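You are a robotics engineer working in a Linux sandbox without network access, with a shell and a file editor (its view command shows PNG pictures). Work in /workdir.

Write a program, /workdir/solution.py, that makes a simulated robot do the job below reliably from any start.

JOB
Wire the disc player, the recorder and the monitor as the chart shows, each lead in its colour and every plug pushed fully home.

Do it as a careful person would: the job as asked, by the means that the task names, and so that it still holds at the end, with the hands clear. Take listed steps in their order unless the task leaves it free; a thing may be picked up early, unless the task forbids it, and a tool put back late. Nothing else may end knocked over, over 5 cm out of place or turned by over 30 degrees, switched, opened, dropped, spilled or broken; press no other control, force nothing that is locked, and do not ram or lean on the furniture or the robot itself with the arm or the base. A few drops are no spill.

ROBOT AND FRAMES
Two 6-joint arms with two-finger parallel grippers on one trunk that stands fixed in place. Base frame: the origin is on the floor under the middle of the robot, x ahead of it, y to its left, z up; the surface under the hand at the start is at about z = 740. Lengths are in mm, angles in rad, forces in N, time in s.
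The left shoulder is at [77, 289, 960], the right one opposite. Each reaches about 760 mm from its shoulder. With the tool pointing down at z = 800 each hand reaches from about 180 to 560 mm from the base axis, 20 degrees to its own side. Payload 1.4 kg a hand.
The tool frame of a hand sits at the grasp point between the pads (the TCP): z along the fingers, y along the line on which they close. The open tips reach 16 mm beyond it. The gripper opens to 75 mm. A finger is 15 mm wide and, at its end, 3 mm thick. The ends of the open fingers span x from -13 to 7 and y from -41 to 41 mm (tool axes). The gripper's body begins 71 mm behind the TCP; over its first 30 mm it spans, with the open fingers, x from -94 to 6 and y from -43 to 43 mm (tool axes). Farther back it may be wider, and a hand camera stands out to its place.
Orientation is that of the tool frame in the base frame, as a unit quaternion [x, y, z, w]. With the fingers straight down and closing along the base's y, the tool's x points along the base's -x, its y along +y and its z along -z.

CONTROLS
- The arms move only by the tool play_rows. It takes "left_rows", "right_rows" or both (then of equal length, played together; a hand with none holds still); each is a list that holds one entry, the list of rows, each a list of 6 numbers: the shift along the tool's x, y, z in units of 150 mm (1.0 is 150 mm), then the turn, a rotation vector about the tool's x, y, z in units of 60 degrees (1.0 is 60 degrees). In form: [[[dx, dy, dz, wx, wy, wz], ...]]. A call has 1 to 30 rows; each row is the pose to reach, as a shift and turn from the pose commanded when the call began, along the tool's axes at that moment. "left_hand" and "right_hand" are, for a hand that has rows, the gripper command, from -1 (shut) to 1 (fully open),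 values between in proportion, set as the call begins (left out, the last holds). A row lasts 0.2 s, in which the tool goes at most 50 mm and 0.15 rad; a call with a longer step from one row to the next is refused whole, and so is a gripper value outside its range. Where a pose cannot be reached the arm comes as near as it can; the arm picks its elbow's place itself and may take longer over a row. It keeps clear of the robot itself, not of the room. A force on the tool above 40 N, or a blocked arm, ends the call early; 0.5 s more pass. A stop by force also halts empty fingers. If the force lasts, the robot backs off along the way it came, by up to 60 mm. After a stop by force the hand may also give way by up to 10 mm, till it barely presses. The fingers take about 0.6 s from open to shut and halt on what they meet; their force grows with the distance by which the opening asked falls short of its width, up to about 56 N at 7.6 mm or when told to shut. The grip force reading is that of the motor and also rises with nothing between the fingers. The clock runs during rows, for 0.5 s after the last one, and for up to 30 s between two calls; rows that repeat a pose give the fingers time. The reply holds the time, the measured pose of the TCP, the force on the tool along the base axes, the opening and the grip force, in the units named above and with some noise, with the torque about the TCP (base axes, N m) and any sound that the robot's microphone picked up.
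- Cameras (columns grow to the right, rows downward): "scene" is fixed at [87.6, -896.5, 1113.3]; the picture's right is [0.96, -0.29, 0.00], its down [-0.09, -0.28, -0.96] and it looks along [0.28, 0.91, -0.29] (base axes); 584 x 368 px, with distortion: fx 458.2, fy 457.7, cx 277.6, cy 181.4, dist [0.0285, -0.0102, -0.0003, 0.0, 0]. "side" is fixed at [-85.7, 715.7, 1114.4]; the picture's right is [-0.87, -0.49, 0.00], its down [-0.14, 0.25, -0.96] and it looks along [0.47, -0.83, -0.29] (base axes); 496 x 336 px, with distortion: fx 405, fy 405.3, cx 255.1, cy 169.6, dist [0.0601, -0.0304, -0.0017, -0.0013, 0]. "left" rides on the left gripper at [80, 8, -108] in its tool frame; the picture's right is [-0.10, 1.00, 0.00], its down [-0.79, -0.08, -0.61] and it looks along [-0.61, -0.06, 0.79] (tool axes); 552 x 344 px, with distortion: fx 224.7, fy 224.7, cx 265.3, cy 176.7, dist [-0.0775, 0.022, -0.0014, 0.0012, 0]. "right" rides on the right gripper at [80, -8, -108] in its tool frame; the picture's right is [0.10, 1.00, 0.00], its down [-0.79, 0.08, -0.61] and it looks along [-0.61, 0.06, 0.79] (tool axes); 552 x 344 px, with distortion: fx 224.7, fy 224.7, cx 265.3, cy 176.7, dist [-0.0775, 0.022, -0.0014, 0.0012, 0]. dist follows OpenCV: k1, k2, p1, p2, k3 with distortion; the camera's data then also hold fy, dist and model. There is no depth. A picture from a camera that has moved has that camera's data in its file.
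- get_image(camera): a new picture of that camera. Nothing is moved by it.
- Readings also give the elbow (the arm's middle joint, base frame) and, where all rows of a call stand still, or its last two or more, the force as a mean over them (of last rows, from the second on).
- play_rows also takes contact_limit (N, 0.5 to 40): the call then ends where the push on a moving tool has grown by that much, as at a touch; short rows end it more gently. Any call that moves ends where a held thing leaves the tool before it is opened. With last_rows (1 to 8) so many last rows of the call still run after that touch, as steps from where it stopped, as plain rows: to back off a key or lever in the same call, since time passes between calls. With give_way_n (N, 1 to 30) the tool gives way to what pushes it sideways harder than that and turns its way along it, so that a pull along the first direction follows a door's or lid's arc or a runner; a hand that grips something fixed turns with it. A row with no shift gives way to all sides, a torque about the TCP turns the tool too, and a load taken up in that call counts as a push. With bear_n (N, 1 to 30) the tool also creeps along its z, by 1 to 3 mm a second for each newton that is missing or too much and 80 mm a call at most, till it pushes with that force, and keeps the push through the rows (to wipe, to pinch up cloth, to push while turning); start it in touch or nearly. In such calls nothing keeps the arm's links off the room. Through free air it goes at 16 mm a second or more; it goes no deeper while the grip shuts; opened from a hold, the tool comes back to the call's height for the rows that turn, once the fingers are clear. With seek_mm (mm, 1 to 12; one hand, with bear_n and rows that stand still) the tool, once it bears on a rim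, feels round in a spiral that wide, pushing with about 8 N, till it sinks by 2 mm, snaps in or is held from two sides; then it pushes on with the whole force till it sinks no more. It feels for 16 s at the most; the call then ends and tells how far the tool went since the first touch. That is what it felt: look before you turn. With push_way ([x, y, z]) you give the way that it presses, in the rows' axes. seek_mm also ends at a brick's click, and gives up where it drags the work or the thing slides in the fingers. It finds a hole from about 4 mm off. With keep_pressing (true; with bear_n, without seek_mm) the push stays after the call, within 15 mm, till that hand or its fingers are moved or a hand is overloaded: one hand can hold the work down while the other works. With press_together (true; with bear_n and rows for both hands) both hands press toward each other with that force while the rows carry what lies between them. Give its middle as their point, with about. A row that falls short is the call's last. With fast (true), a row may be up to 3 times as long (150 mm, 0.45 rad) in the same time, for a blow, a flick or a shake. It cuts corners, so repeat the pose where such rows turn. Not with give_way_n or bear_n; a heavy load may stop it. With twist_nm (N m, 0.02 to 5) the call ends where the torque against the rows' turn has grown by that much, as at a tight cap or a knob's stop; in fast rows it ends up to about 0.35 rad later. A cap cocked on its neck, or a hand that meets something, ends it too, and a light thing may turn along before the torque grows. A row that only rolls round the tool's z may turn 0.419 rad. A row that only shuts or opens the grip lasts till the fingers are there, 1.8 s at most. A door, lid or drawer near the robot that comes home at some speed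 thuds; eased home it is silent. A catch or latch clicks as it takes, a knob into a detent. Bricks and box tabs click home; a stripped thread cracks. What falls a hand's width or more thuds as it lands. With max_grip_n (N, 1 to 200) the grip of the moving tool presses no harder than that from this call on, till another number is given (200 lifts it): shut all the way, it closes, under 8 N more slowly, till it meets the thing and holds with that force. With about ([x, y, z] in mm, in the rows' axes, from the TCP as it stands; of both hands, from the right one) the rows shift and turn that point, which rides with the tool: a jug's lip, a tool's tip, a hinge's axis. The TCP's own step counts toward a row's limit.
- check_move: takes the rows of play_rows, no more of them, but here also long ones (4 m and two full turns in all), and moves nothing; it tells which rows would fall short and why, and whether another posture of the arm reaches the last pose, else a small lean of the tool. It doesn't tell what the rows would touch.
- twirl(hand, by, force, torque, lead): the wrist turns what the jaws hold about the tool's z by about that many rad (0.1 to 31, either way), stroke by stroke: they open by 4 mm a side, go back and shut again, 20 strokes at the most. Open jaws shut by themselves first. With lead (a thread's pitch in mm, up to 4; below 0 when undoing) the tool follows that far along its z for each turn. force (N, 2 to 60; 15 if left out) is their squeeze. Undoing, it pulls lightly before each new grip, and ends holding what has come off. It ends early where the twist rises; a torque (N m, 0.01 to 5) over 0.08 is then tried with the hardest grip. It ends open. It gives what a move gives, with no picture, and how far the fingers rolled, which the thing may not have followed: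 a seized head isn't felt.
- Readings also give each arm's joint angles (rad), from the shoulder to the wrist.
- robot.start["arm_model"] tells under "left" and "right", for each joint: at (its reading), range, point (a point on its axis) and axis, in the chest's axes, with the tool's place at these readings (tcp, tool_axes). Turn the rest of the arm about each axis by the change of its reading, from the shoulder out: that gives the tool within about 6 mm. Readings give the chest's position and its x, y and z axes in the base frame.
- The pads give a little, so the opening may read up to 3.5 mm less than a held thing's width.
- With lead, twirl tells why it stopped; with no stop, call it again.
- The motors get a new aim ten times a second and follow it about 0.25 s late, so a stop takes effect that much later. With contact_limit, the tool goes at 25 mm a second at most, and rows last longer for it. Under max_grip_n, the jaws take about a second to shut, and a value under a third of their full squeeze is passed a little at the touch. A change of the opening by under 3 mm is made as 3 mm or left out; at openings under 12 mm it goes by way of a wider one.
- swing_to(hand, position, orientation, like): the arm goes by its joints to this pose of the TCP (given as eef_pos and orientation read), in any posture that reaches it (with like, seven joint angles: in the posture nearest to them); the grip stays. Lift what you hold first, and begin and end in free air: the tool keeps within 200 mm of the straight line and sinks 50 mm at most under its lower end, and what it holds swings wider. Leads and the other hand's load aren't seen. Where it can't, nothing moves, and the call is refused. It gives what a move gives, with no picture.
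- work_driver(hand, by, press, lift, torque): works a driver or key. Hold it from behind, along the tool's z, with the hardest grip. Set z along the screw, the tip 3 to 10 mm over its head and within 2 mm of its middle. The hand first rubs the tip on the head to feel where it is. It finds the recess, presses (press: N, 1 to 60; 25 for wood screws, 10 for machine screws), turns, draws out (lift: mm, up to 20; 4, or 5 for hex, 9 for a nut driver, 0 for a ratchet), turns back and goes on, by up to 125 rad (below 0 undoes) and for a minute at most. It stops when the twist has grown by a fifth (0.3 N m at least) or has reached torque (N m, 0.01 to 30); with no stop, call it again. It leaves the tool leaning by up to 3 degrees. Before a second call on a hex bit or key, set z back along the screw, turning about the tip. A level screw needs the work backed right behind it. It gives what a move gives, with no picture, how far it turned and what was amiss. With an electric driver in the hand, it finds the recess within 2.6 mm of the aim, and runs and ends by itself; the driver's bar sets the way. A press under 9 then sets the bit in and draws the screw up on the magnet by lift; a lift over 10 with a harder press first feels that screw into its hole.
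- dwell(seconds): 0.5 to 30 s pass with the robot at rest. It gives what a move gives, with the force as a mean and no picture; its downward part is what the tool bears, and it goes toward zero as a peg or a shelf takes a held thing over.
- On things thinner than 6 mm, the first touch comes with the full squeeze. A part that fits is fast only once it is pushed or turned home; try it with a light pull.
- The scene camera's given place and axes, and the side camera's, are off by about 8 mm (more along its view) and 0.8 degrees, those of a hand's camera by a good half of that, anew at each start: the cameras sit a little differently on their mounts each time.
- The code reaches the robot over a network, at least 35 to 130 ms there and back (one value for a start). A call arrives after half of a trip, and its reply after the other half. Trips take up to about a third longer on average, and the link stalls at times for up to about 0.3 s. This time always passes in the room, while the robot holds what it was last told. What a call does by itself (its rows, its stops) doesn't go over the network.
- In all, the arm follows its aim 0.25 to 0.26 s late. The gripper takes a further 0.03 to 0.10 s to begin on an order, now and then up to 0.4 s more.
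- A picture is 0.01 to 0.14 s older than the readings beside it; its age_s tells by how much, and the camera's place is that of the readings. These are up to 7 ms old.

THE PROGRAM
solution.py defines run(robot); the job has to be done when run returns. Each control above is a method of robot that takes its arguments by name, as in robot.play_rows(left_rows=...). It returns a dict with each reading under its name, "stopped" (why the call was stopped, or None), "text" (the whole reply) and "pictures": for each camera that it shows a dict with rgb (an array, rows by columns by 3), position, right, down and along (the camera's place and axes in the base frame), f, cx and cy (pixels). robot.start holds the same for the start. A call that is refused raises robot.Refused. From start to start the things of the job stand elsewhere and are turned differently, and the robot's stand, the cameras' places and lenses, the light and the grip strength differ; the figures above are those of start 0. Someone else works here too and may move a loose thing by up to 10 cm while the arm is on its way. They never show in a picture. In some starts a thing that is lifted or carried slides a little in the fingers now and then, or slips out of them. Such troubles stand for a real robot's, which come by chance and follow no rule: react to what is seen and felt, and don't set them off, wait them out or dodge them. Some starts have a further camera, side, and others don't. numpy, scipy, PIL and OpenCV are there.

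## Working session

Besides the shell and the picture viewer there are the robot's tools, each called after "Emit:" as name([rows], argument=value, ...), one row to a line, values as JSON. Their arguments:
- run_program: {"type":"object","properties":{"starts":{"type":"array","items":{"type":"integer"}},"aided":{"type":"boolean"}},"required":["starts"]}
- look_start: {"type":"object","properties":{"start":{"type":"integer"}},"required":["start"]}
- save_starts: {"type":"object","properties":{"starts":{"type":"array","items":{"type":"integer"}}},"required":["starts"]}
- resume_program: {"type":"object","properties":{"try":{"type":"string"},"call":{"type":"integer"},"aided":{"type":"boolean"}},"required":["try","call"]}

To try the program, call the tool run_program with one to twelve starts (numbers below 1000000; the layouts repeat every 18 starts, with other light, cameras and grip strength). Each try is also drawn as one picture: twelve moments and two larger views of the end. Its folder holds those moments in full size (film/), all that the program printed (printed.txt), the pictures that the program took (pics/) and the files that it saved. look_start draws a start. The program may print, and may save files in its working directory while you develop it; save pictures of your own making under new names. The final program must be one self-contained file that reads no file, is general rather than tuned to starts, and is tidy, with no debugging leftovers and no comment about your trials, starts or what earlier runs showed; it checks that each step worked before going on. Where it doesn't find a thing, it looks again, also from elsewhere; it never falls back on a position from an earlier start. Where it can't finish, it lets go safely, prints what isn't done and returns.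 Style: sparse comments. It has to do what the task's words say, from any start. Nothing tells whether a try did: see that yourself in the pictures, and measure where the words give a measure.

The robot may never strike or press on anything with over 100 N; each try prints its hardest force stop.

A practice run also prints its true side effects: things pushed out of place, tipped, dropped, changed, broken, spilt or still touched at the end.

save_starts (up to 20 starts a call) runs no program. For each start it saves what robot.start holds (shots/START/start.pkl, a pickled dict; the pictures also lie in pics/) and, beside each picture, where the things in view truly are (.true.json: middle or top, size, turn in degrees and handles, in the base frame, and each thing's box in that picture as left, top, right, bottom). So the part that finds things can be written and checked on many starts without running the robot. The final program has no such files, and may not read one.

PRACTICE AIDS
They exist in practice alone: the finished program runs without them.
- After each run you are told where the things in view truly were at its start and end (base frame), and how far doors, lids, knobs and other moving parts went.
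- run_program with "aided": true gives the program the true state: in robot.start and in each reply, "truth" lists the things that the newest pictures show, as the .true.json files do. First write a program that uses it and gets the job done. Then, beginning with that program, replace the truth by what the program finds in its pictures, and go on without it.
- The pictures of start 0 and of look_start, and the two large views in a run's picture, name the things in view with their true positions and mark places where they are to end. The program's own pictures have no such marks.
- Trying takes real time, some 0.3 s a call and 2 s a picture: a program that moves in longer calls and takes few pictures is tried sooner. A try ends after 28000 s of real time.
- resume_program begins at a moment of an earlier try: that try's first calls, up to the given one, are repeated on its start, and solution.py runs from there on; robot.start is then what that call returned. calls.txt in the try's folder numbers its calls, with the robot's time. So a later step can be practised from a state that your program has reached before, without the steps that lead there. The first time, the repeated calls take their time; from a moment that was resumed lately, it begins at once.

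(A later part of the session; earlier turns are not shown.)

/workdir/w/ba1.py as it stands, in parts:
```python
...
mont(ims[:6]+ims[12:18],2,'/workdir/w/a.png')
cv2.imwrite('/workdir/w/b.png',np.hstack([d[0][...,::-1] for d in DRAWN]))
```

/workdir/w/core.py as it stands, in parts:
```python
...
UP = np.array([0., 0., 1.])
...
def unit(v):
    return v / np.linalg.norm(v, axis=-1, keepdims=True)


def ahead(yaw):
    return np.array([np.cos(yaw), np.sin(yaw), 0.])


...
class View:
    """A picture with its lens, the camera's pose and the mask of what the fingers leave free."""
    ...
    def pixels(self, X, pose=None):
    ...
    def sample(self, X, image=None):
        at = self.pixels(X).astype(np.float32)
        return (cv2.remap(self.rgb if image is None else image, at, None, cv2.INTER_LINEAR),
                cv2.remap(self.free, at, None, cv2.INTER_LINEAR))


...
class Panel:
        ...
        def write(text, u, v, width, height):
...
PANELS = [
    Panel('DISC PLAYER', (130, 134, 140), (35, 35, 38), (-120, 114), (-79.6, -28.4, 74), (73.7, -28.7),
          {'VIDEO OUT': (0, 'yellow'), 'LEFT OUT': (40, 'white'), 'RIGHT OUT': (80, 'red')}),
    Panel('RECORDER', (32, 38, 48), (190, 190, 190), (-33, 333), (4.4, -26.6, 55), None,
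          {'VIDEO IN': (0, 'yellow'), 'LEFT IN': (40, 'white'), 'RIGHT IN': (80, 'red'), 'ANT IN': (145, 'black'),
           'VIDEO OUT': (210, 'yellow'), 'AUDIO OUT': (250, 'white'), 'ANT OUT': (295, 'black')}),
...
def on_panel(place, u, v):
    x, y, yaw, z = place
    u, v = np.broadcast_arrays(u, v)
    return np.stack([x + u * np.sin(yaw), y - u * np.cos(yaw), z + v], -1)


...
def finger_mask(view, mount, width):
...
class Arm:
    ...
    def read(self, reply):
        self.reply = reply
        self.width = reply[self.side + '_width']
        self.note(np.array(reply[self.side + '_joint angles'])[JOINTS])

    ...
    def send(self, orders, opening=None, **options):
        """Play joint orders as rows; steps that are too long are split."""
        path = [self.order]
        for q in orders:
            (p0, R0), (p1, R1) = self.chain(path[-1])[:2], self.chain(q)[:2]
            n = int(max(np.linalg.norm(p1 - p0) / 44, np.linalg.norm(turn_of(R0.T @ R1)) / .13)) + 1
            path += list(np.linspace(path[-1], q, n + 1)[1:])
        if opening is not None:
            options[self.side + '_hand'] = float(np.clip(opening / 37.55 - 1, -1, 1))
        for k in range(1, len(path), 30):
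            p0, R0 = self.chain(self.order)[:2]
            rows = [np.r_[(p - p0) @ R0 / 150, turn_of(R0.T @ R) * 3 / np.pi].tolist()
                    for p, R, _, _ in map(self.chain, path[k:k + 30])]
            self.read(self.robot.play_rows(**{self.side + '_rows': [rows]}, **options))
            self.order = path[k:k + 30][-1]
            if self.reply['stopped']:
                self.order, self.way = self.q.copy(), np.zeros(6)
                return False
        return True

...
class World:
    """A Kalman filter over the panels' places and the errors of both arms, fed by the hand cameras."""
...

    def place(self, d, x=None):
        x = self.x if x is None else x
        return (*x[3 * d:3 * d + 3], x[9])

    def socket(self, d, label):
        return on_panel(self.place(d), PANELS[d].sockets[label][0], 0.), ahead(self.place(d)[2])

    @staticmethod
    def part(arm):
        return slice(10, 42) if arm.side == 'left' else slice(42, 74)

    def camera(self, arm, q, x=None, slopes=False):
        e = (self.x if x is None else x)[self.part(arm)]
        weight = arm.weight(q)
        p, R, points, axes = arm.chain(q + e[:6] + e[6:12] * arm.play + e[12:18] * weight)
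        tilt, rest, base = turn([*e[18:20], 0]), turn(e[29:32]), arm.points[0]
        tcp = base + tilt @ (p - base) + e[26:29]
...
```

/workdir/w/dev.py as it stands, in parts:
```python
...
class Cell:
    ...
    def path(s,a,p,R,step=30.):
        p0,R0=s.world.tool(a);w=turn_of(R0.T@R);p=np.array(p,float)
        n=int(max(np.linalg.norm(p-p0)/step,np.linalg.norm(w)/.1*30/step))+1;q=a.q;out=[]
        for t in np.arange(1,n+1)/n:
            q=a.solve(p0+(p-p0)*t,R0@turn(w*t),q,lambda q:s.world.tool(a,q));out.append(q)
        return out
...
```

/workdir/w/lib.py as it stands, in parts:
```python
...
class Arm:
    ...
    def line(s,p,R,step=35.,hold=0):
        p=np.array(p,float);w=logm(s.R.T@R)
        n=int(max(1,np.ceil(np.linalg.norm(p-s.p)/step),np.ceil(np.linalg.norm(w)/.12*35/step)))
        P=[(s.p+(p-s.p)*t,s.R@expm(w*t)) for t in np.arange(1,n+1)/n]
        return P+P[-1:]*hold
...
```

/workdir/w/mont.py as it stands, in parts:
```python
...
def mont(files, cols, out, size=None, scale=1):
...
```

View /workdir/start0/pics/000_scene.png

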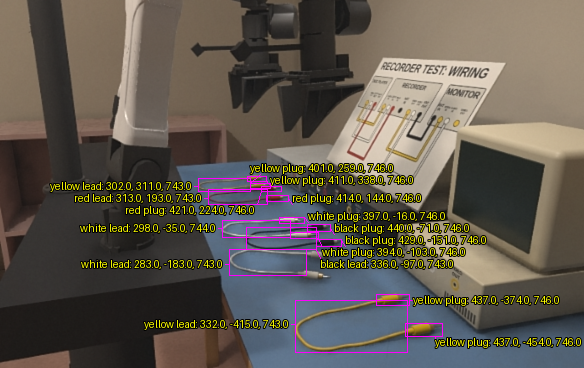

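```bash
cd /workdir && cat w/mont.py && python -c "
import sys;sys.path.insert(0,'w')
import pickle,numpy as np
from mont import mont
L=pickle.load(open('runs/005_start0/log.pkl','rb'))
mont([L[i]['pic']['rgb'][::-1,::-1].copy() for i in (0,1,5,6,7,13)],2,'w/a.png',scale=1.5)
"
```

```text
import cv2, numpy as np, sys
def mont(files, cols, out, size=None, scale=1):
    ims=[]
    for f in files:
        im=cv2.imread(f) if isinstance(f,str) else f
        if im is None: im=np.zeros((100,100,3),np.uint8)
        if scale!=1: im=cv2.resize(im,None,fx=scale,fy=scale,interpolation=cv2.INTER_CUBIC)
        ims.append(im)
    H=max(i.shape[0] for i in ims); W=max(i.shape[1] for i in ims)
    rows=(len(ims)+cols-1)//cols
    M=np.zeros((rows*H,cols*W,3),np.uint8)
    for k,i in enumerate(ims):
        M[k//cols*H:k//cols*H+i.shape[0],k%cols*W:k%cols*W+i.shape[1]]=i
    cv2.imwrite(out,M)
if __name__=='__main__':
    mont(sys.argv[4:],int(sys.argv[2]),sys.argv[1],scale=float(sys.argv[3]))
```

View /workdir/w/a.png

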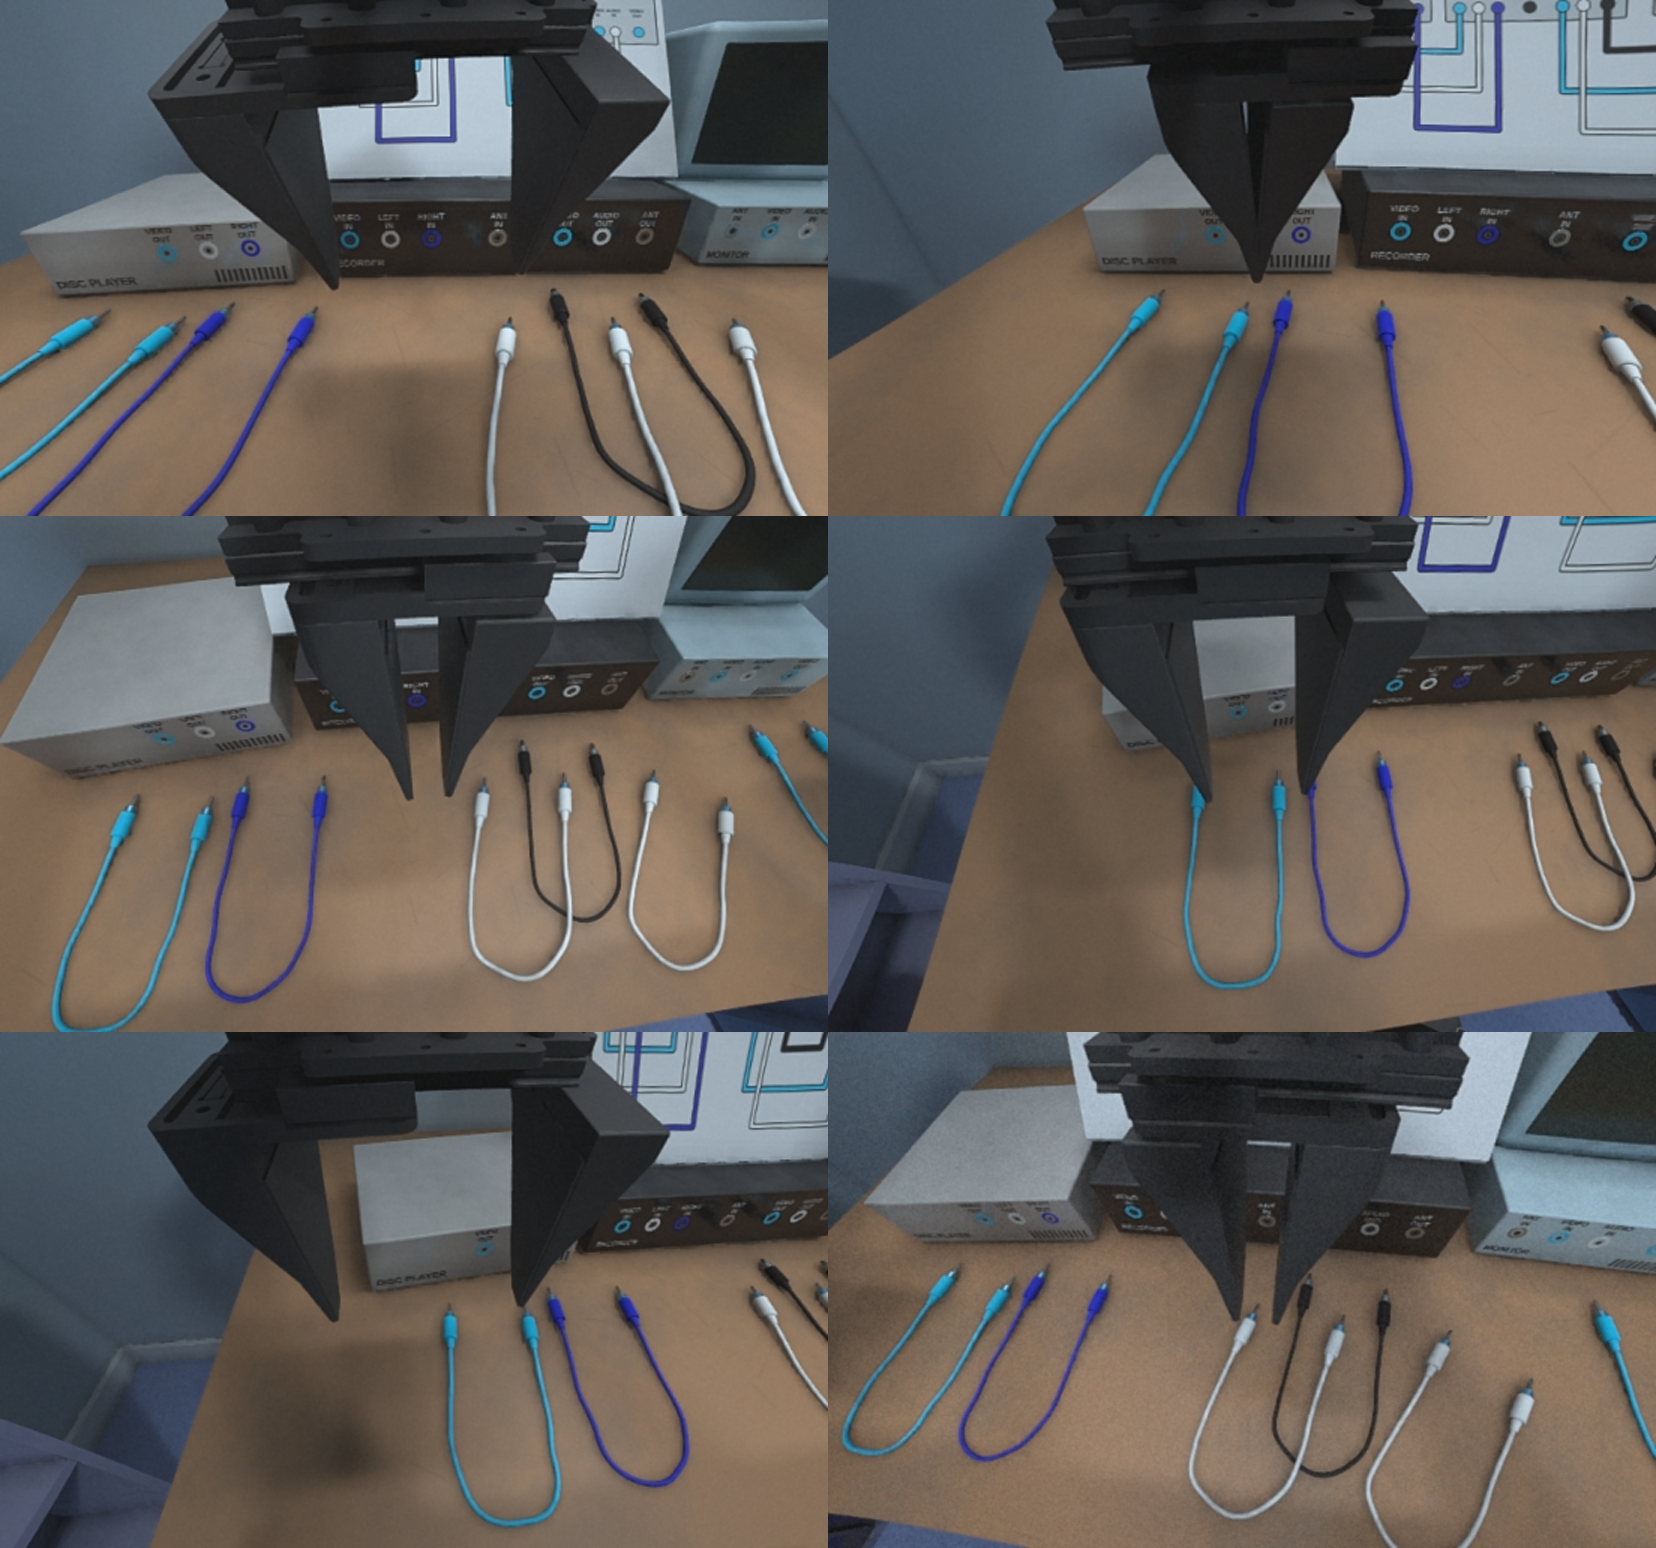

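```bash
cd /workdir && cat > w/ortho.py <<'E'
import sys;sys.path.insert(0,'/workdir/w')
from core import *
import pickle
from mont import mont
def view_of(l):
    v=View(l['pic']);v.p,v.R=l['pose'];v.free=finger_mask(v,l['mount'],l['width']);return v
def patch(v,c,yaw,z,L=45,W=16,s=8):
    a=ahead(yaw);b=np.cross(UP,a)
    U,V=np.meshgrid(np.arange(-L,L,1/s),np.arange(W,-W,-1/s))
    X=np.array([c[0],c[1],z])+U[...,None]*a+V[...,None]*b
    im=cv2.remap(v.rgb,v.pixels(X).astype(np.float32),None,cv2.INTER_CUBIC)
    im=np.clip(im*1.3,0,255).astype(np.uint8)[...,::-1].copy()
    for u in range(-40,41,10):
        cv2.line(im,(int((u+L)*s),0),(int((u+L)*s),12),(0,255,0),1);cv2.putText(im,str(u),(int((u+L)*s)-8,26),0,.4,(0,255,0))
    return im
if __name__=='__main__':
    L=pickle.load(open('/workdir/runs/005_start0/log.pkl','rb'))
    T=[t for t in L[0]['truth'] if 'plug' in t['name']]
    out=[]
    for i,k in((7,0),(7,1),(6,5),(5,2),(13,3),(13,6),(13,7),(5,7),(2,0),(2,1),(4,6),(4,2)):
        out.append(patch(view_of(L[i]),T[k]['centre'],np.radians(T[k]['yaw']+90),746.5))
    mont(out,2,'/workdir/w/a.png')
    v=view_of(L[1]);U,V=np.meshgrid(np.arange(-40,340,.25),np.arange(50,-50,-.25))
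    x=L[-1]['x'];im=v.sample(on_panel((*x[3:6],x[9]),U,V))[0]
    v=view_of(L[3]);im2=v.sample(on_panel((*L[3]['x'][3:6],L[3]['x'][9]),U,V))[0]
    v=view_of(L[12]);im3=v.sample(on_panel((*L[12]['x'][3:6],L[12]['x'][9]),U,V))[0]
    cv2.imwrite('/workdir/w/b.png',np.vstack([im,im2,im3])[...,::-1]*1.6)
E
python w/ortho.py
```

```text
[ WARN:0@1.680] global loadsave.cpp:1063 imwrite_ Unsupported depth image for selected encoder is fallbacked to CV_8U.
```

View /workdir/w/a.png

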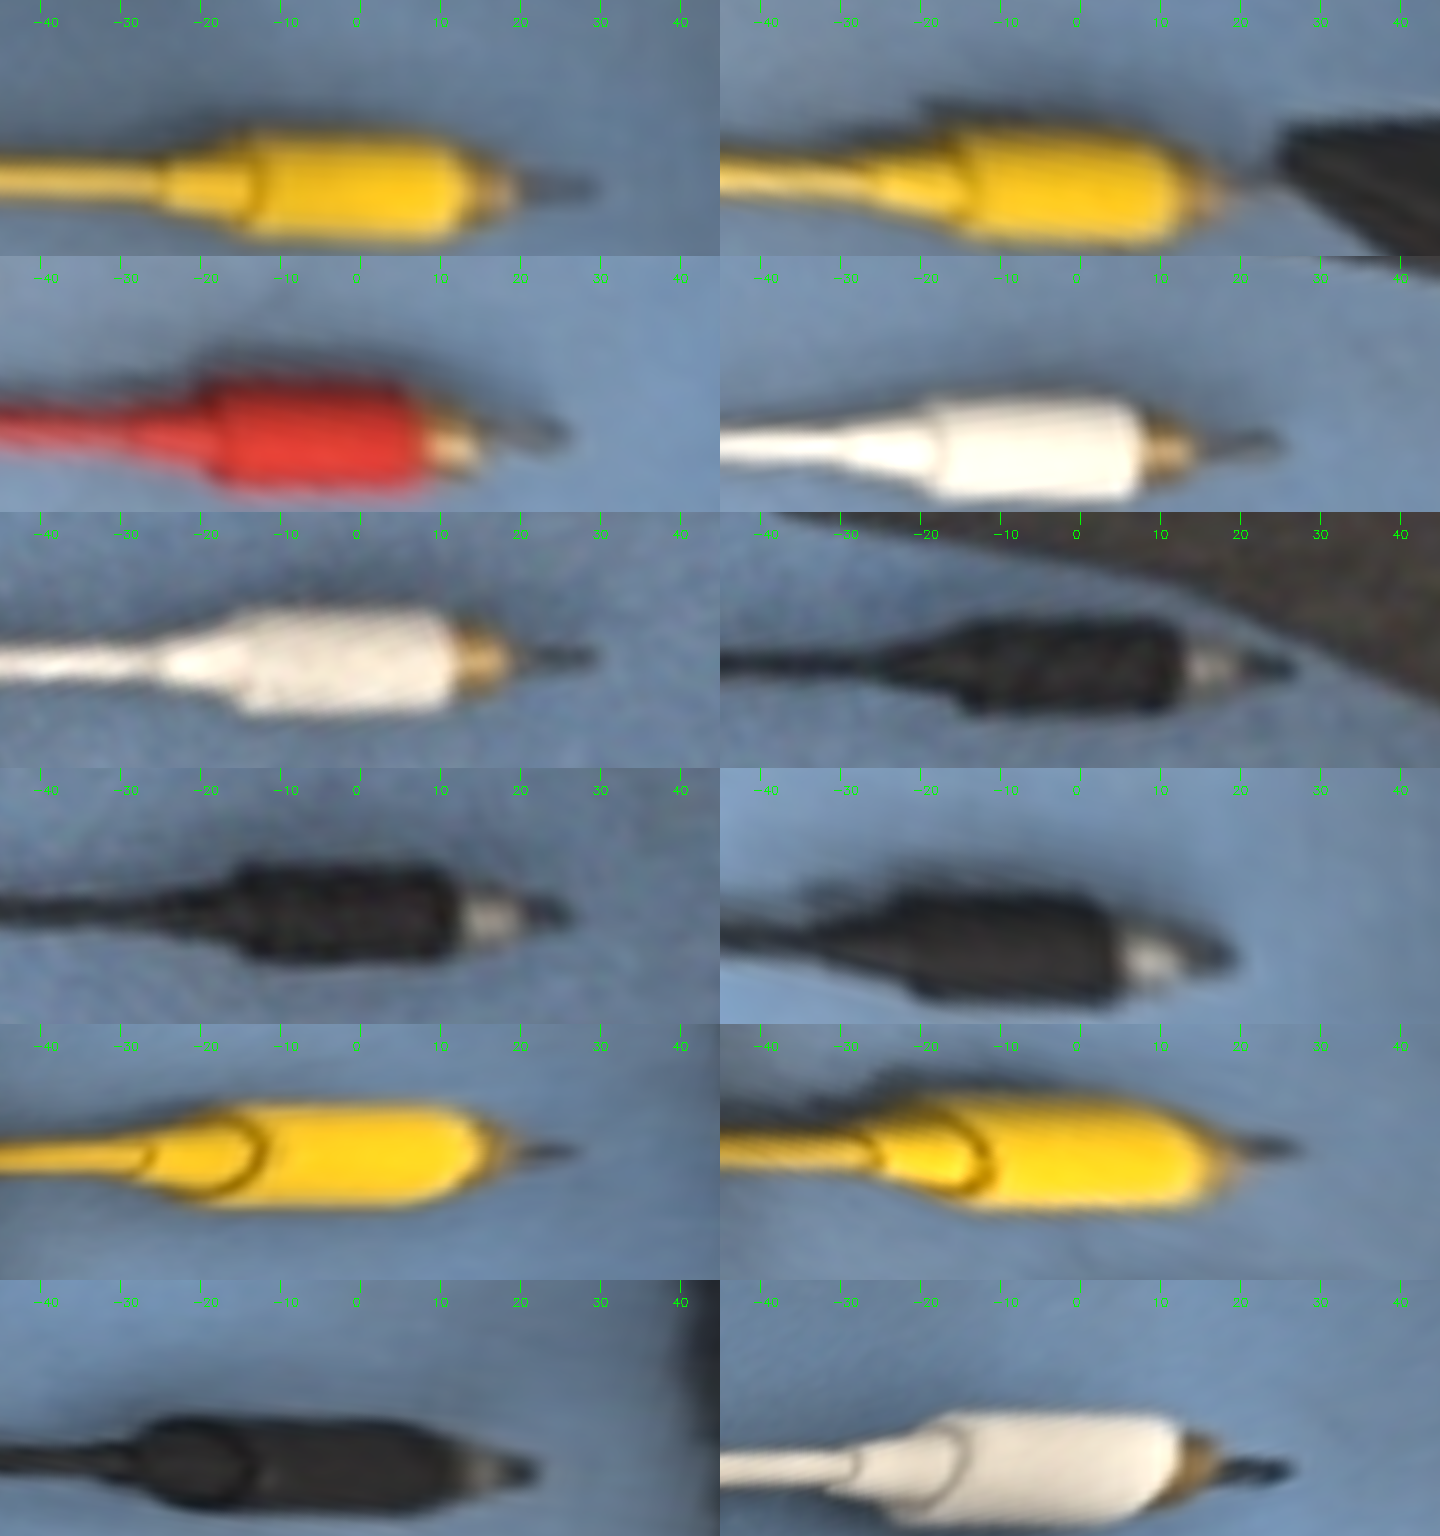

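View /workdir/w/b.png

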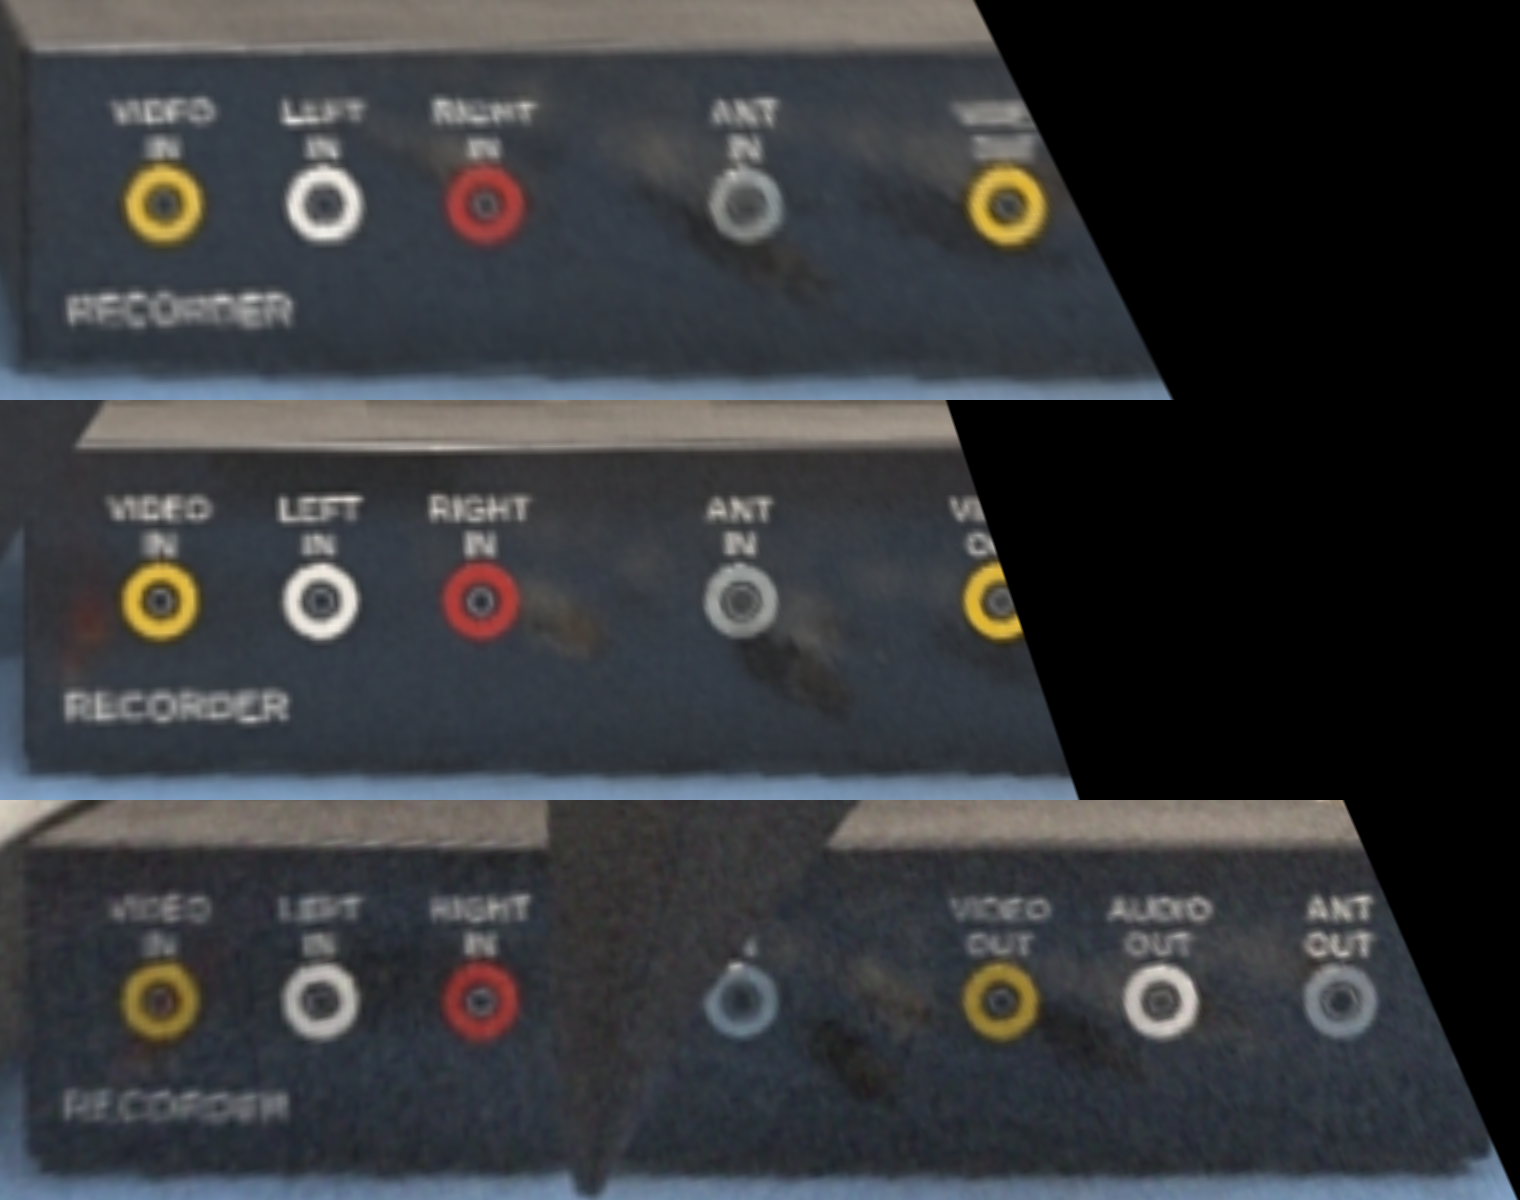

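```bash
cd /workdir && cat > w/plugs.py <<'E'
from core import *

# ---------------------------------------------------------------- the plugs

RADIUS, HALF_BODY = 6.5, 13.
TIP = {'yellow': 31., 'white': 31., 'red': 31., 'black': 27.}
COLOURS = ('yellow', 'white', 'red', 'black')


def strength(rgb, colour):
    """A channel in which a plug of this colour stands out."""
    r, g, b = np.moveaxis(rgb, -1, 0)
    return {'yellow': (r + g) / 2 - b, 'red': r - (g + b) / 2, 'white': np.minimum(r, b), 'black': -b}[colour]


def rays(view):
    h, w = view.free.shape
    px = np.stack(np.meshgrid(np.arange(w), np.arange(h)), -1).reshape(-1, 1, 2).astype(np.float32)
    K = np.array([[view.f[0], 0, view.c[0]], [0, view.f[1], view.c[1]], [0, 0, 1]])
    xy = cv2.undistortPoints(px, K, view.dist).reshape(h, w, 2)
    return np.dstack([xy, np.ones((h, w))]) @ view.R.T


def colour_maps(view):
    """How much each pixel looks like each colour of lead, judged against the blue of the table."""
    log = np.log(cv2.GaussianBlur(view.rgb, (0, 0), .7) + 8)
    warm = log[..., 0] - log[..., 2]
    below = (rays(view)[..., 2] < -.3) & (view.free > 0)
    if below.sum() < 500:
        below = view.free > 0
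    blue = below & (warm < np.percentile(warm[below], 15) + .12)
    weight = cv2.blur(blue.astype(np.float32), (91, 91))[..., None]
    table = (cv2.blur(log * blue[..., None], (91, 91)) + .02 * np.median(log[blue], 0)) / (weight + .02)
    r, g, b = np.moveaxis(log - table, -1, 0)

    def above(x, level, soft):
        return np.clip((x - level) / soft + .5, 0, 1)

    return {'yellow': above(g - b, .75, .4) * above(g, -.5, .3) * above(g - r, -.75, .2),
            'red': above(r - g, .8, .4),
            'white': above(r - b, .22, .15) * above(b, -.08, .15) * above(r, .3, .2) * above(b - g, -.5, .2),
            'black': above(r - b, .1, .2) * above(-b, .75, .3) * above(-r, .2, .2)}


def plug_outline(eye, centre, axis):
    """Points on the outline of a plug's body and sleeve, the outward direction at each, and its part (0 side, 1 front, 2 back)."""
    sight = unit(centre - eye)
    n = unit(np.cross(axis, sight))
    m = np.cross(n, axis)
    m *= -np.sign((m @ sight) * (axis @ sight) + 1e-9)
    spots = []
    for side in (n, -n):
        spots += [(axis * s + side * RADIUS, side, 0) for s in (-10, -6, -2, 2, 6, 10)]
        for angle in (.15, .45, .75):
            out = m * np.cos(angle) + side * np.sin(angle)
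            spots.append((axis * HALF_BODY + out * RADIUS, out + axis * .5, 1))
        for angle in (.9, 1.1):
            out = -m * np.cos(angle) + side * np.sin(angle)
            spots.append((-axis * HALF_BODY + out * RADIUS, out - axis * .5, 2))
        spots += [(axis * s + side * (3 + (s + 25) * .11), side, 3) for s in (-24, -22)]
    X, out, part = map(np.array, zip(*spots))
    return centre + X, out, part


def fit_plug(view, colour, pose_of, spread, reaches=(3., 2., 1.2), free=None):
    """Fit pose_of(x) -> (centre, axis) to the plug's outline. Gives x and the share of the outline that fits."""
    channel = cv2.GaussianBlur(strength(view.rgb, colour), (0, 0), .6)
    x = np.zeros(len(spread))
    for reach in reaches:
        centre, axis = pose_of(x)
        X, out, part = plug_outline(view.p, centre, axis)
        p = view.pixels(X)
        normal = unit(view.pixels(X + out) - p)
        scale = view.f[0] / ((centre - view.p) @ view.R[:, 2])
        s = np.arange(-1, 1.01, .04) * (max(reach * scale, 1.5) + 1)
        at = (p[:, None] + normal[:, None] * s[:, None]).astype(np.float32)
        line = cv2.remap(channel, at, None, cv2.INTER_LINEAR)
        k = max(int(round(1 / (s[1] - s[0]))), 1)
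        drop = line[:, :-2 * k] - line[:, 2 * k:]
        best = drop.argmax(1)
        top = np.maximum(drop - .7 * drop.max(1, keepdims=True), 0) * (abs(np.arange(drop.shape[1]) - best[:, None]) <= 2 * k) + 1e-9
        edge = p + normal * (top @ s[k:-k] / top.sum(1))[:, None]
        seen = cv2.remap(view.free if free is None else free, at[:, 25:26], None, cv2.INTER_LINEAR)[:, 0] > .5
        weight = np.clip(drop.max(1) / max(.6 * np.median(drop.max(1)), 8), 0, 1) * seen

        def misfit(x):
            r = ((view.pixels(plug_outline(view.p, *pose_of(x))[0]) - edge) * normal).sum(1) * weight
            c = max(.3 * reach * scale, .5)
            return np.r_[np.sign(r) * c * np.sqrt(np.log1p((r / c) ** 2)) / .4, x / spread]

        fit = least_squares(misfit, x + 1e-3, method='lm', x_scale=spread, max_nfev=60)
        x = fit.x
    r = abs(fit.fun[:len(weight)]) * .4
    good = (weight > .5) & (r < weight * max(.7 * scale, .6))
    view.last = (edge, good, weight, part, fit)
    return x, good.sum() / max(seen.sum(), .7 * len(seen))


def axis_of(yaw, rise=0.):
    return ahead(yaw) * np.cos(rise) + UP * np.sin(rise)


def lying_plugs(view, world, colours=COLOURS, near=None, reach=450.):
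    """Plugs on the table: (colour, centre, heading, quality)."""
    maps, z, found = colour_maps(view), world.table + RADIUS, []
    c = view.p if near is None else near
    X = np.stack(np.broadcast_arrays(*np.meshgrid(np.arange(max(c[0] - reach, 150), min(c[0] + reach, 640), 1.5),
                                                  np.arange(c[1] - reach, c[1] + reach, 1.5)), z), -1)
    room = world.clearance(X) > 4
    room &= np.linalg.norm(X - view.p, axis=-1) < 4 * (view.p[2] - z)
    inner = np.array([(s, t) for s in (-11, -5, 0, 5, 10) for t in (-4, 0, 4)] + [(-17, 0), (-21, 0), (-25, 0), (-29, 0)] * 2)
    outer = np.array([(s, t) for s in (-8, 0, 8) for t in (-10, 10)] + [(-30, -7), (-30, 7), (27, 0), (30, 0), (33, 0), (36, 0)])
    yaws = np.radians(np.arange(-180, 180, 7.5))
    A = np.array([[ahead(y), ahead(y + np.pi / 2)] for y in yaws])
    for colour in colours:
        seen = maps[colour].astype(np.float32) * view.free
        flat = view.sample(X, seen)[0] * room
        mass = cv2.GaussianBlur(flat, (0, 0), 3.5)
        peaks = np.argwhere((mass == cv2.dilate(mass, np.ones((5, 5)))) & (mass > .5))
        tries = []
        for j, i in sorted(peaks, key=lambda k: -mass[tuple(k)])[:40]:
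            shifts = np.array([(s, t) for s in (-9, -6, -3, 0, 3, 6, 9) for t in (-2, 0, 2)])
            centres = X[j, i] + shifts @ A
            inside, outside = (view.sample((centres[:, :, None] + (k @ A)[:, None]).reshape(-1, len(k), 3), seen)[0].mean(1)
                               for k in (inner, outer))
            k = (inside - outside).argmax()
            tries.append(((inside - outside)[k], centres.reshape(-1, 3)[k], yaws[k // len(shifts)]))
        kept = []
        for score, centre, yaw in sorted(tries, key=lambda t: -t[0]):
            if score < .55 or any(np.linalg.norm(centre - k[1]) < 12 for k in kept):
                continue
            x, quality = fit_plug(view, colour, lambda x: (centre + [x[0], x[1], 0], axis_of(yaw + x[2])),
                                  np.array([5, 5, .2]))
            if quality > .5 and all(np.linalg.norm(centre + [x[0], x[1], 0] - k[1]) > 11 for k in kept):
                kept.append((colour, centre + [x[0], x[1], 0], yaw + x[2], quality, score))
        found += kept
    return found
E
python - <<'E'
import re
s=open('/workdir/w/core.py').read()
s=s.replace('''    @staticmethod
    def part(arm):''','''    def clearance(self, X):
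        """How far points lie in front of the devices."""
        gap = np.full(np.shape(X)[:-1], np.inf)
        for d, panel in enumerate(PANELS):
            if self.known[d]:
                x, y, yaw, _ = self.place(d)
                D = X - np.array([x, y, 0])
                u = D @ ahead(yaw - np.pi / 2)
                gap = np.minimum(gap, np.hypot(np.maximum(-D @ ahead(yaw), 0), u - np.clip(u, *panel.span)))
        return gap

    @staticmethod
    def part(arm):''')
s=s.replace('''        for q in orders:
            (p0''','''        for q in np.clip(orders, *(self.limits + [.01, -.01]).T):
            (p0''')
open('/workdir/w/core.py','w').write(s)
E
cat > w/t1.py <<'E'
import sys;sys.path.insert(0,'/workdir/w')
from plugs import *
from ortho import *
import time
np.set_printoptions(precision=1,suppress=True)
L=pickle.load(open('/workdir/runs/005_start0/log.pkl','rb'))
out=[]
for i,l in enumerate(L):
    w=World();w.x=l['x'];w.known=[1,1,1];v=view_of(l);t=time.time()
    F=lying_plugs(v,w);print(i,time.time()-t)
    im=cv2.resize(v.rgb[...,::-1].astype(np.uint8),None,fx=2,fy=2)
    for f in F:
        print('  ',f[0],f[1],round(np.degrees(f[2]),1),round(f[3],2),round(f[4],2))
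        for p in v.pixels(plug_outline(v.p,f[1],axis_of(f[2]))[0]): cv2.circle(im,tuple(np.round(p*2+.5).astype(int)),1,(0,255,0),-1)
    out.append(im[::-1,::-1].copy())
    if i in(5,13):
        M=colour_maps(v);out.append(cv2.resize((M['yellow'][...,None]*[0,255,255]+M['red'][...,None]*[0,0,255]+M['white'][...,None]*[255,255,255]+M['black'][...,None]*[255,0,0]).clip(0,255).astype(np.uint8),None,fx=2,fy=2)[::-1,::-1].copy())
mont([out[k] for k in(2,4,5,6,14,15)],2,'w/a.png',scale=.8)
E
python w/t1.py
```

```text
0 0.6664400100708008
   yellow [414.4 245.7 746.8] -5.3 0.85 0.88
   yellow [433.7 322.  746.8] -11.5 0.96 0.77
   white [ 383.6 -109.6  746.8] -18.6 0.77 1.0
   white [ 376.1 -205.3  746.8] -37.1 0.85 1.0
   white [392.6 -24.4 746.8] -19.4 0.81 1.0
   red [419.9 131.4 746.8] -5.4 0.88 0.99
   red [433.3 209.8 746.8] -4.8 0.81 0.94
   black [ 417.1 -159.   746.8] -18.1 0.88 0.99
   black [433.7 -82.2 746.8] -14.1 0.92 0.97
   black [ 490.8 -292.5  746.8] 87.4 0.58 0.69
1 0.4415733814239502
   yellow [396.1 255.8 746.7] -5.2 0.77 0.99
   yellow [406.1 334.8 746.7] -4.4 0.85 0.98
   white [390.2 -15.  746.7] -18.2 0.73 1.0
   red [408.1 142.  746.7] -5.3 0.85 1.0
   red [415.6 221.  746.7] -3.8 0.77 0.95
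   black [440.3 -67.  746.7] -22.9 0.71 0.85
   black [592.6 157.3 746.7] -181.5 0.88 0.65
2 0.7971522808074951
   yellow [403.1 338.5 746.7] -4.5 0.92 1.0
   yellow [394.  260.  746.7] -7.1 0.85 1.0
   white [398.2 -21.9 746.7] -35.3 0.58 0.92
   white [ 399.9 -116.6  746.7] -39.7 0.65 0.75
   white [348.3 -95.2 746.7] 169.7 0.6 0.71
   red [414.4 225.2 746.7] -6.8 0.85 0.99
   red [412.5 142.8 746.7] -13.7 0.62 0.93
   black [427.2 -59.1 746.7] 147.4 0.65 0.62
   black [399.  151.5 746.7] 182.0 0.65 0.62
3 0.6072731018066406
   yellow [393.7 255.3 746.7] -1.7 0.88 0.94
   yellow [404.1 334.3 746.7] 1.3 0.65 0.73
   white [388.7 -13.9 746.7] -18.2 0.81 0.99
   red [406.3 141.9 746.7] -2.4 1.0 0.99
   red [413.9 220.8 746.7] -1.9 0.85 0.98
   black [499.5 121.9 746.7] 88.9 0.62 0.6
4 1.1935293674468994
   yellow [621.3 173.2 746.8] 45.4 0.58 0.76
   yellow [596.  158.4 746.8] -167.2 0.58 0.74
   yellow [ 416.8 -379.5  746.8] 164.9 0.77 0.67
   yellow [ 415.3 -458.7  746.8] 159.9 0.85 0.65
   white [385.6 -20.5 746.8] -18.5 0.92 1.0
   white [ 376.9 -201.4  746.8] -32.1 0.77 1.0
   white [ 383.2 -106.8  746.8] -18.2 1.0 1.0
   white [ 336.9 -269.5  746.8] -35.8 0.81 0.97
   red [403.  138.7 746.8] -175.0 1.0 0.87
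   black [ 417.4 -153.9  746.8] -12.7 0.91 0.97
   black [431.9 -77.1 746.8] -8.3 0.88 0.94
   black [ 503.8 -307.6  746.8] -70.5 0.62 0.7
5 0.7676868438720703
   yellow [397.8 250.8 746.9] -8.8 0.85 0.96
   yellow [408.3 330.5 746.9] -6.2 0.85 0.94
   yellow [ 421.8 -379.8  746.9] -3.5 0.88 0.79
   red [405.3 137.2 746.9] -5.8 0.92 0.91
   red [413.6 216.5 746.9] -5.9 0.96 0.87
   black [ 417.3 -155.1  746.9] -10.9 0.96 0.85
   black [429.1 -76.7 746.9] -10.5 0.96 0.82
6 0.7905800342559814
   yellow [395.4 252.1 747. ] -8.3 0.92 0.88
   yellow [408.8 330.4 747. ] -8.3 0.82 0.64
   white [ 382.4 -108.2  747. ] -17.7 0.54 1.0
   white [386.6 -21.2 747. ] -18.3 0.58 1.0
   white [535.9 431.3 747. ] -173.0 0.71 0.73
   red [406.6 137.7 747. ] -7.5 0.92 0.93
   black [429.2 -73.6 747. ] -11.7 0.96 0.85
   black [ 418.1 -150.7  747. ] 0.9 0.69 0.82
7 0.9044351577758789
   yellow [395.3 252.5 747. ] -9.0 0.85 0.92
   yellow [405.8 331.2 747. ] -8.4 0.85 0.91
   white [387.3 -22.1 747. ] -19.1 0.58 0.99
   red [414.  217.5 747. ] -7.4 0.85 0.93
   red [406. 138. 747.] -8.8 0.85 0.92
   black [280.2 628.  747. ] -167.4 0.65 0.74
   black [427.8 -72.5 747. ] -11.8 0.81 0.73
   black [353.1 666.  747. ] 171.6 0.54 0.64
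8 0.9263842105865479
   yellow [400.9 254.5 747.1] -4.9 0.92 0.73
   yellow [397.4 331.2 747.1] -167.0 0.93 0.63
   white [ 385.8 -103.2  747.1] -18.1 0.77 1.0
   white [389.8 -17.5 747.1] -15.5 0.81 1.0
   white [ 382.6 -198.7  747.1] -28.9 0.81 0.99
   white [ 348.4 -270.1  747.1] -31.2 0.77 0.93
   red [407.3 140.2 747.1] -1.0 0.81 0.95
   red [410.3 220.5 747.1] -179.8 0.85 0.79
   black [ 423.4 -151.6  747.1] -8.5 1.0 0.96
   black [435.8 -73.7 747.1] -8.6 0.96 0.93
9 0.7534236907958984
   yellow [ 430.1 -374.9  747.1] -3.7 0.81 0.97
   yellow [ 431.2 -453.6  747.1] -4.8 0.77 0.89
   white [ 384.6 -200.2  747.1] -31.8 0.81 1.0
   white [ 387.7 -104.6  747.1] -16.4 0.81 1.0
   white [ 344.2 -267.8  747.1] -30.9 0.77 0.99
   white [391.8 -18.4 747.1] -23.5 0.85 0.95
   black [433.7 -75.7 747.1] -4.5 0.96 0.98
   black [ 423.  -153.7  747.1] -5.6 0.85 0.96
   black [517.9 170.4 747.1] -128.8 0.57 0.79
10 0.7960488796234131
   yellow [ 428.6 -453.6  747.2] -3.8 0.92 1.0
   yellow [ 427.3 -375.2  747.2] -0.3 0.88 1.0
   white [ 385.9 -201.2  747.2] -35.3 0.73 0.93
   white [ 343.9 -269.6  747.2] -32.4 0.88 0.82
   white [ 390.6 -102.1  747.2] -14.3 0.58 0.77
   black [ 425.5 -157.7  747.2] -10.6 1.0 0.82
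   black [433.3 -78.7 747.2] -2.6 0.81 0.71
11 0.9055707454681396
   yellow [ 424.  -373.4  747.1] 171.8 0.88 0.77
   yellow [ 423.2 -452.7  747.1] 168.0 0.81 0.7
   white [ 385.2 -104.6  747.1] -16.5 0.92 1.0
   white [389.1 -19.7 747.1] -18.1 0.88 1.0
   white [ 389.3 -203.3  747.1] -30.5 0.73 1.0
   white [ 341.9 -266.   747.1] -32.1 0.92 0.99
   black [435.2 -75.6 747.1] -6.5 0.96 0.99
   black [ 421.6 -152.9  747.1] -10.0 0.92 0.96
   black [500.6 106.4 747.1] 75.1 0.7 0.63
12 0.9196715354919434
   yellow [395.2 254.8 747.2] -0.4 0.77 0.75
   yellow [405.6 334.6 747.2] 3.1 0.69 0.65
   white [396.7 -18.8 747.2] -17.9 0.77 0.99
   white [ 386.3 -101.7  747.2] -16.7 0.88 0.98
   red [407.8 140.9 747.2] -1.8 0.85 0.98
   red [414.7 220.  747.2] 1.0 0.81 0.84
   black [433.3 -71.2 747.2] -12.2 0.85 0.98
   black [ 422.3 -147.8  747.2] -17.8 0.77 0.97
13 1.0474131107330322
   yellow [ 431.7 -375.3  747.5] -0.6 0.62 0.96
   yellow [397.3 254.8 747.5] -6.4 0.96 0.88
   yellow [407.6 334.6 747.5] -5.5 0.96 0.8
   white [392.1 -18.  747.5] -16.6 0.81 1.0
   white [ 345.  -268.3  747.5] -30.9 0.81 1.0
   white [ 388.7 -104.4  747.5] -15.5 0.81 0.99
   white [ 385.5 -200.1  747.5] -33.5 0.73 0.99
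   red [412.9 140.3 747.5] -4.4 0.92 0.87
   red [416.8 220.  747.5] -3.6 0.96 0.87
   black [ 424.5 -152.3  747.5] -7.7 0.88 0.83
   black [440.7 -74.6 747.5] -8.9 0.77 0.74
   black [569.  162.8 747.5] 88.4 0.69 0.66
14 0.7836530208587646
   yellow [ 432.9 -452.1  747.4] -0.2 0.85 0.93
   yellow [ 433.2 -373.6  747.4] -0.3 0.88 0.88
   white [ 388.7 -199.5  747.4] -32.1 0.85 1.0
   white [ 391.4 -102.7  747.4] -16.6 0.77 1.0
   white [394.7 -16.5 747.4] -19.1 0.73 1.0
   white [ 348.2 -267.6  747.4] -28.7 0.77 0.9
   white [ 594.8 -254.7  747.4] -3.1 0.52 0.67
   red [410.7 142.  747.4] -3.3 0.88 0.72
   black [ 426.6 -152.8  747.4] -8.6 0.81 0.77
   black [437.5 -74.4 747.4] -7.0 0.92 0.77
15 0.6883955001831055
   yellow [ 432.7 -374.6  747.4] -0.2 0.88 0.9
   white [ 388.8 -199.7  747.4] -30.5 0.65 0.99
   white [ 391.5 -103.1  747.4] -15.5 0.62 0.96
   white [ 348.6 -268.2  747.4] -32.1 0.73 0.96
   white [395.1 -17.4 747.4] -18.3 0.62 0.87
   black [ 594.8 -222.1  747.4] -169.1 0.79 0.88
   black [ 425.8 -154.8  747.4] -5.3 0.85 0.84
   black [436.3 -76.7 747.4] -5.6 0.92 0.81
```

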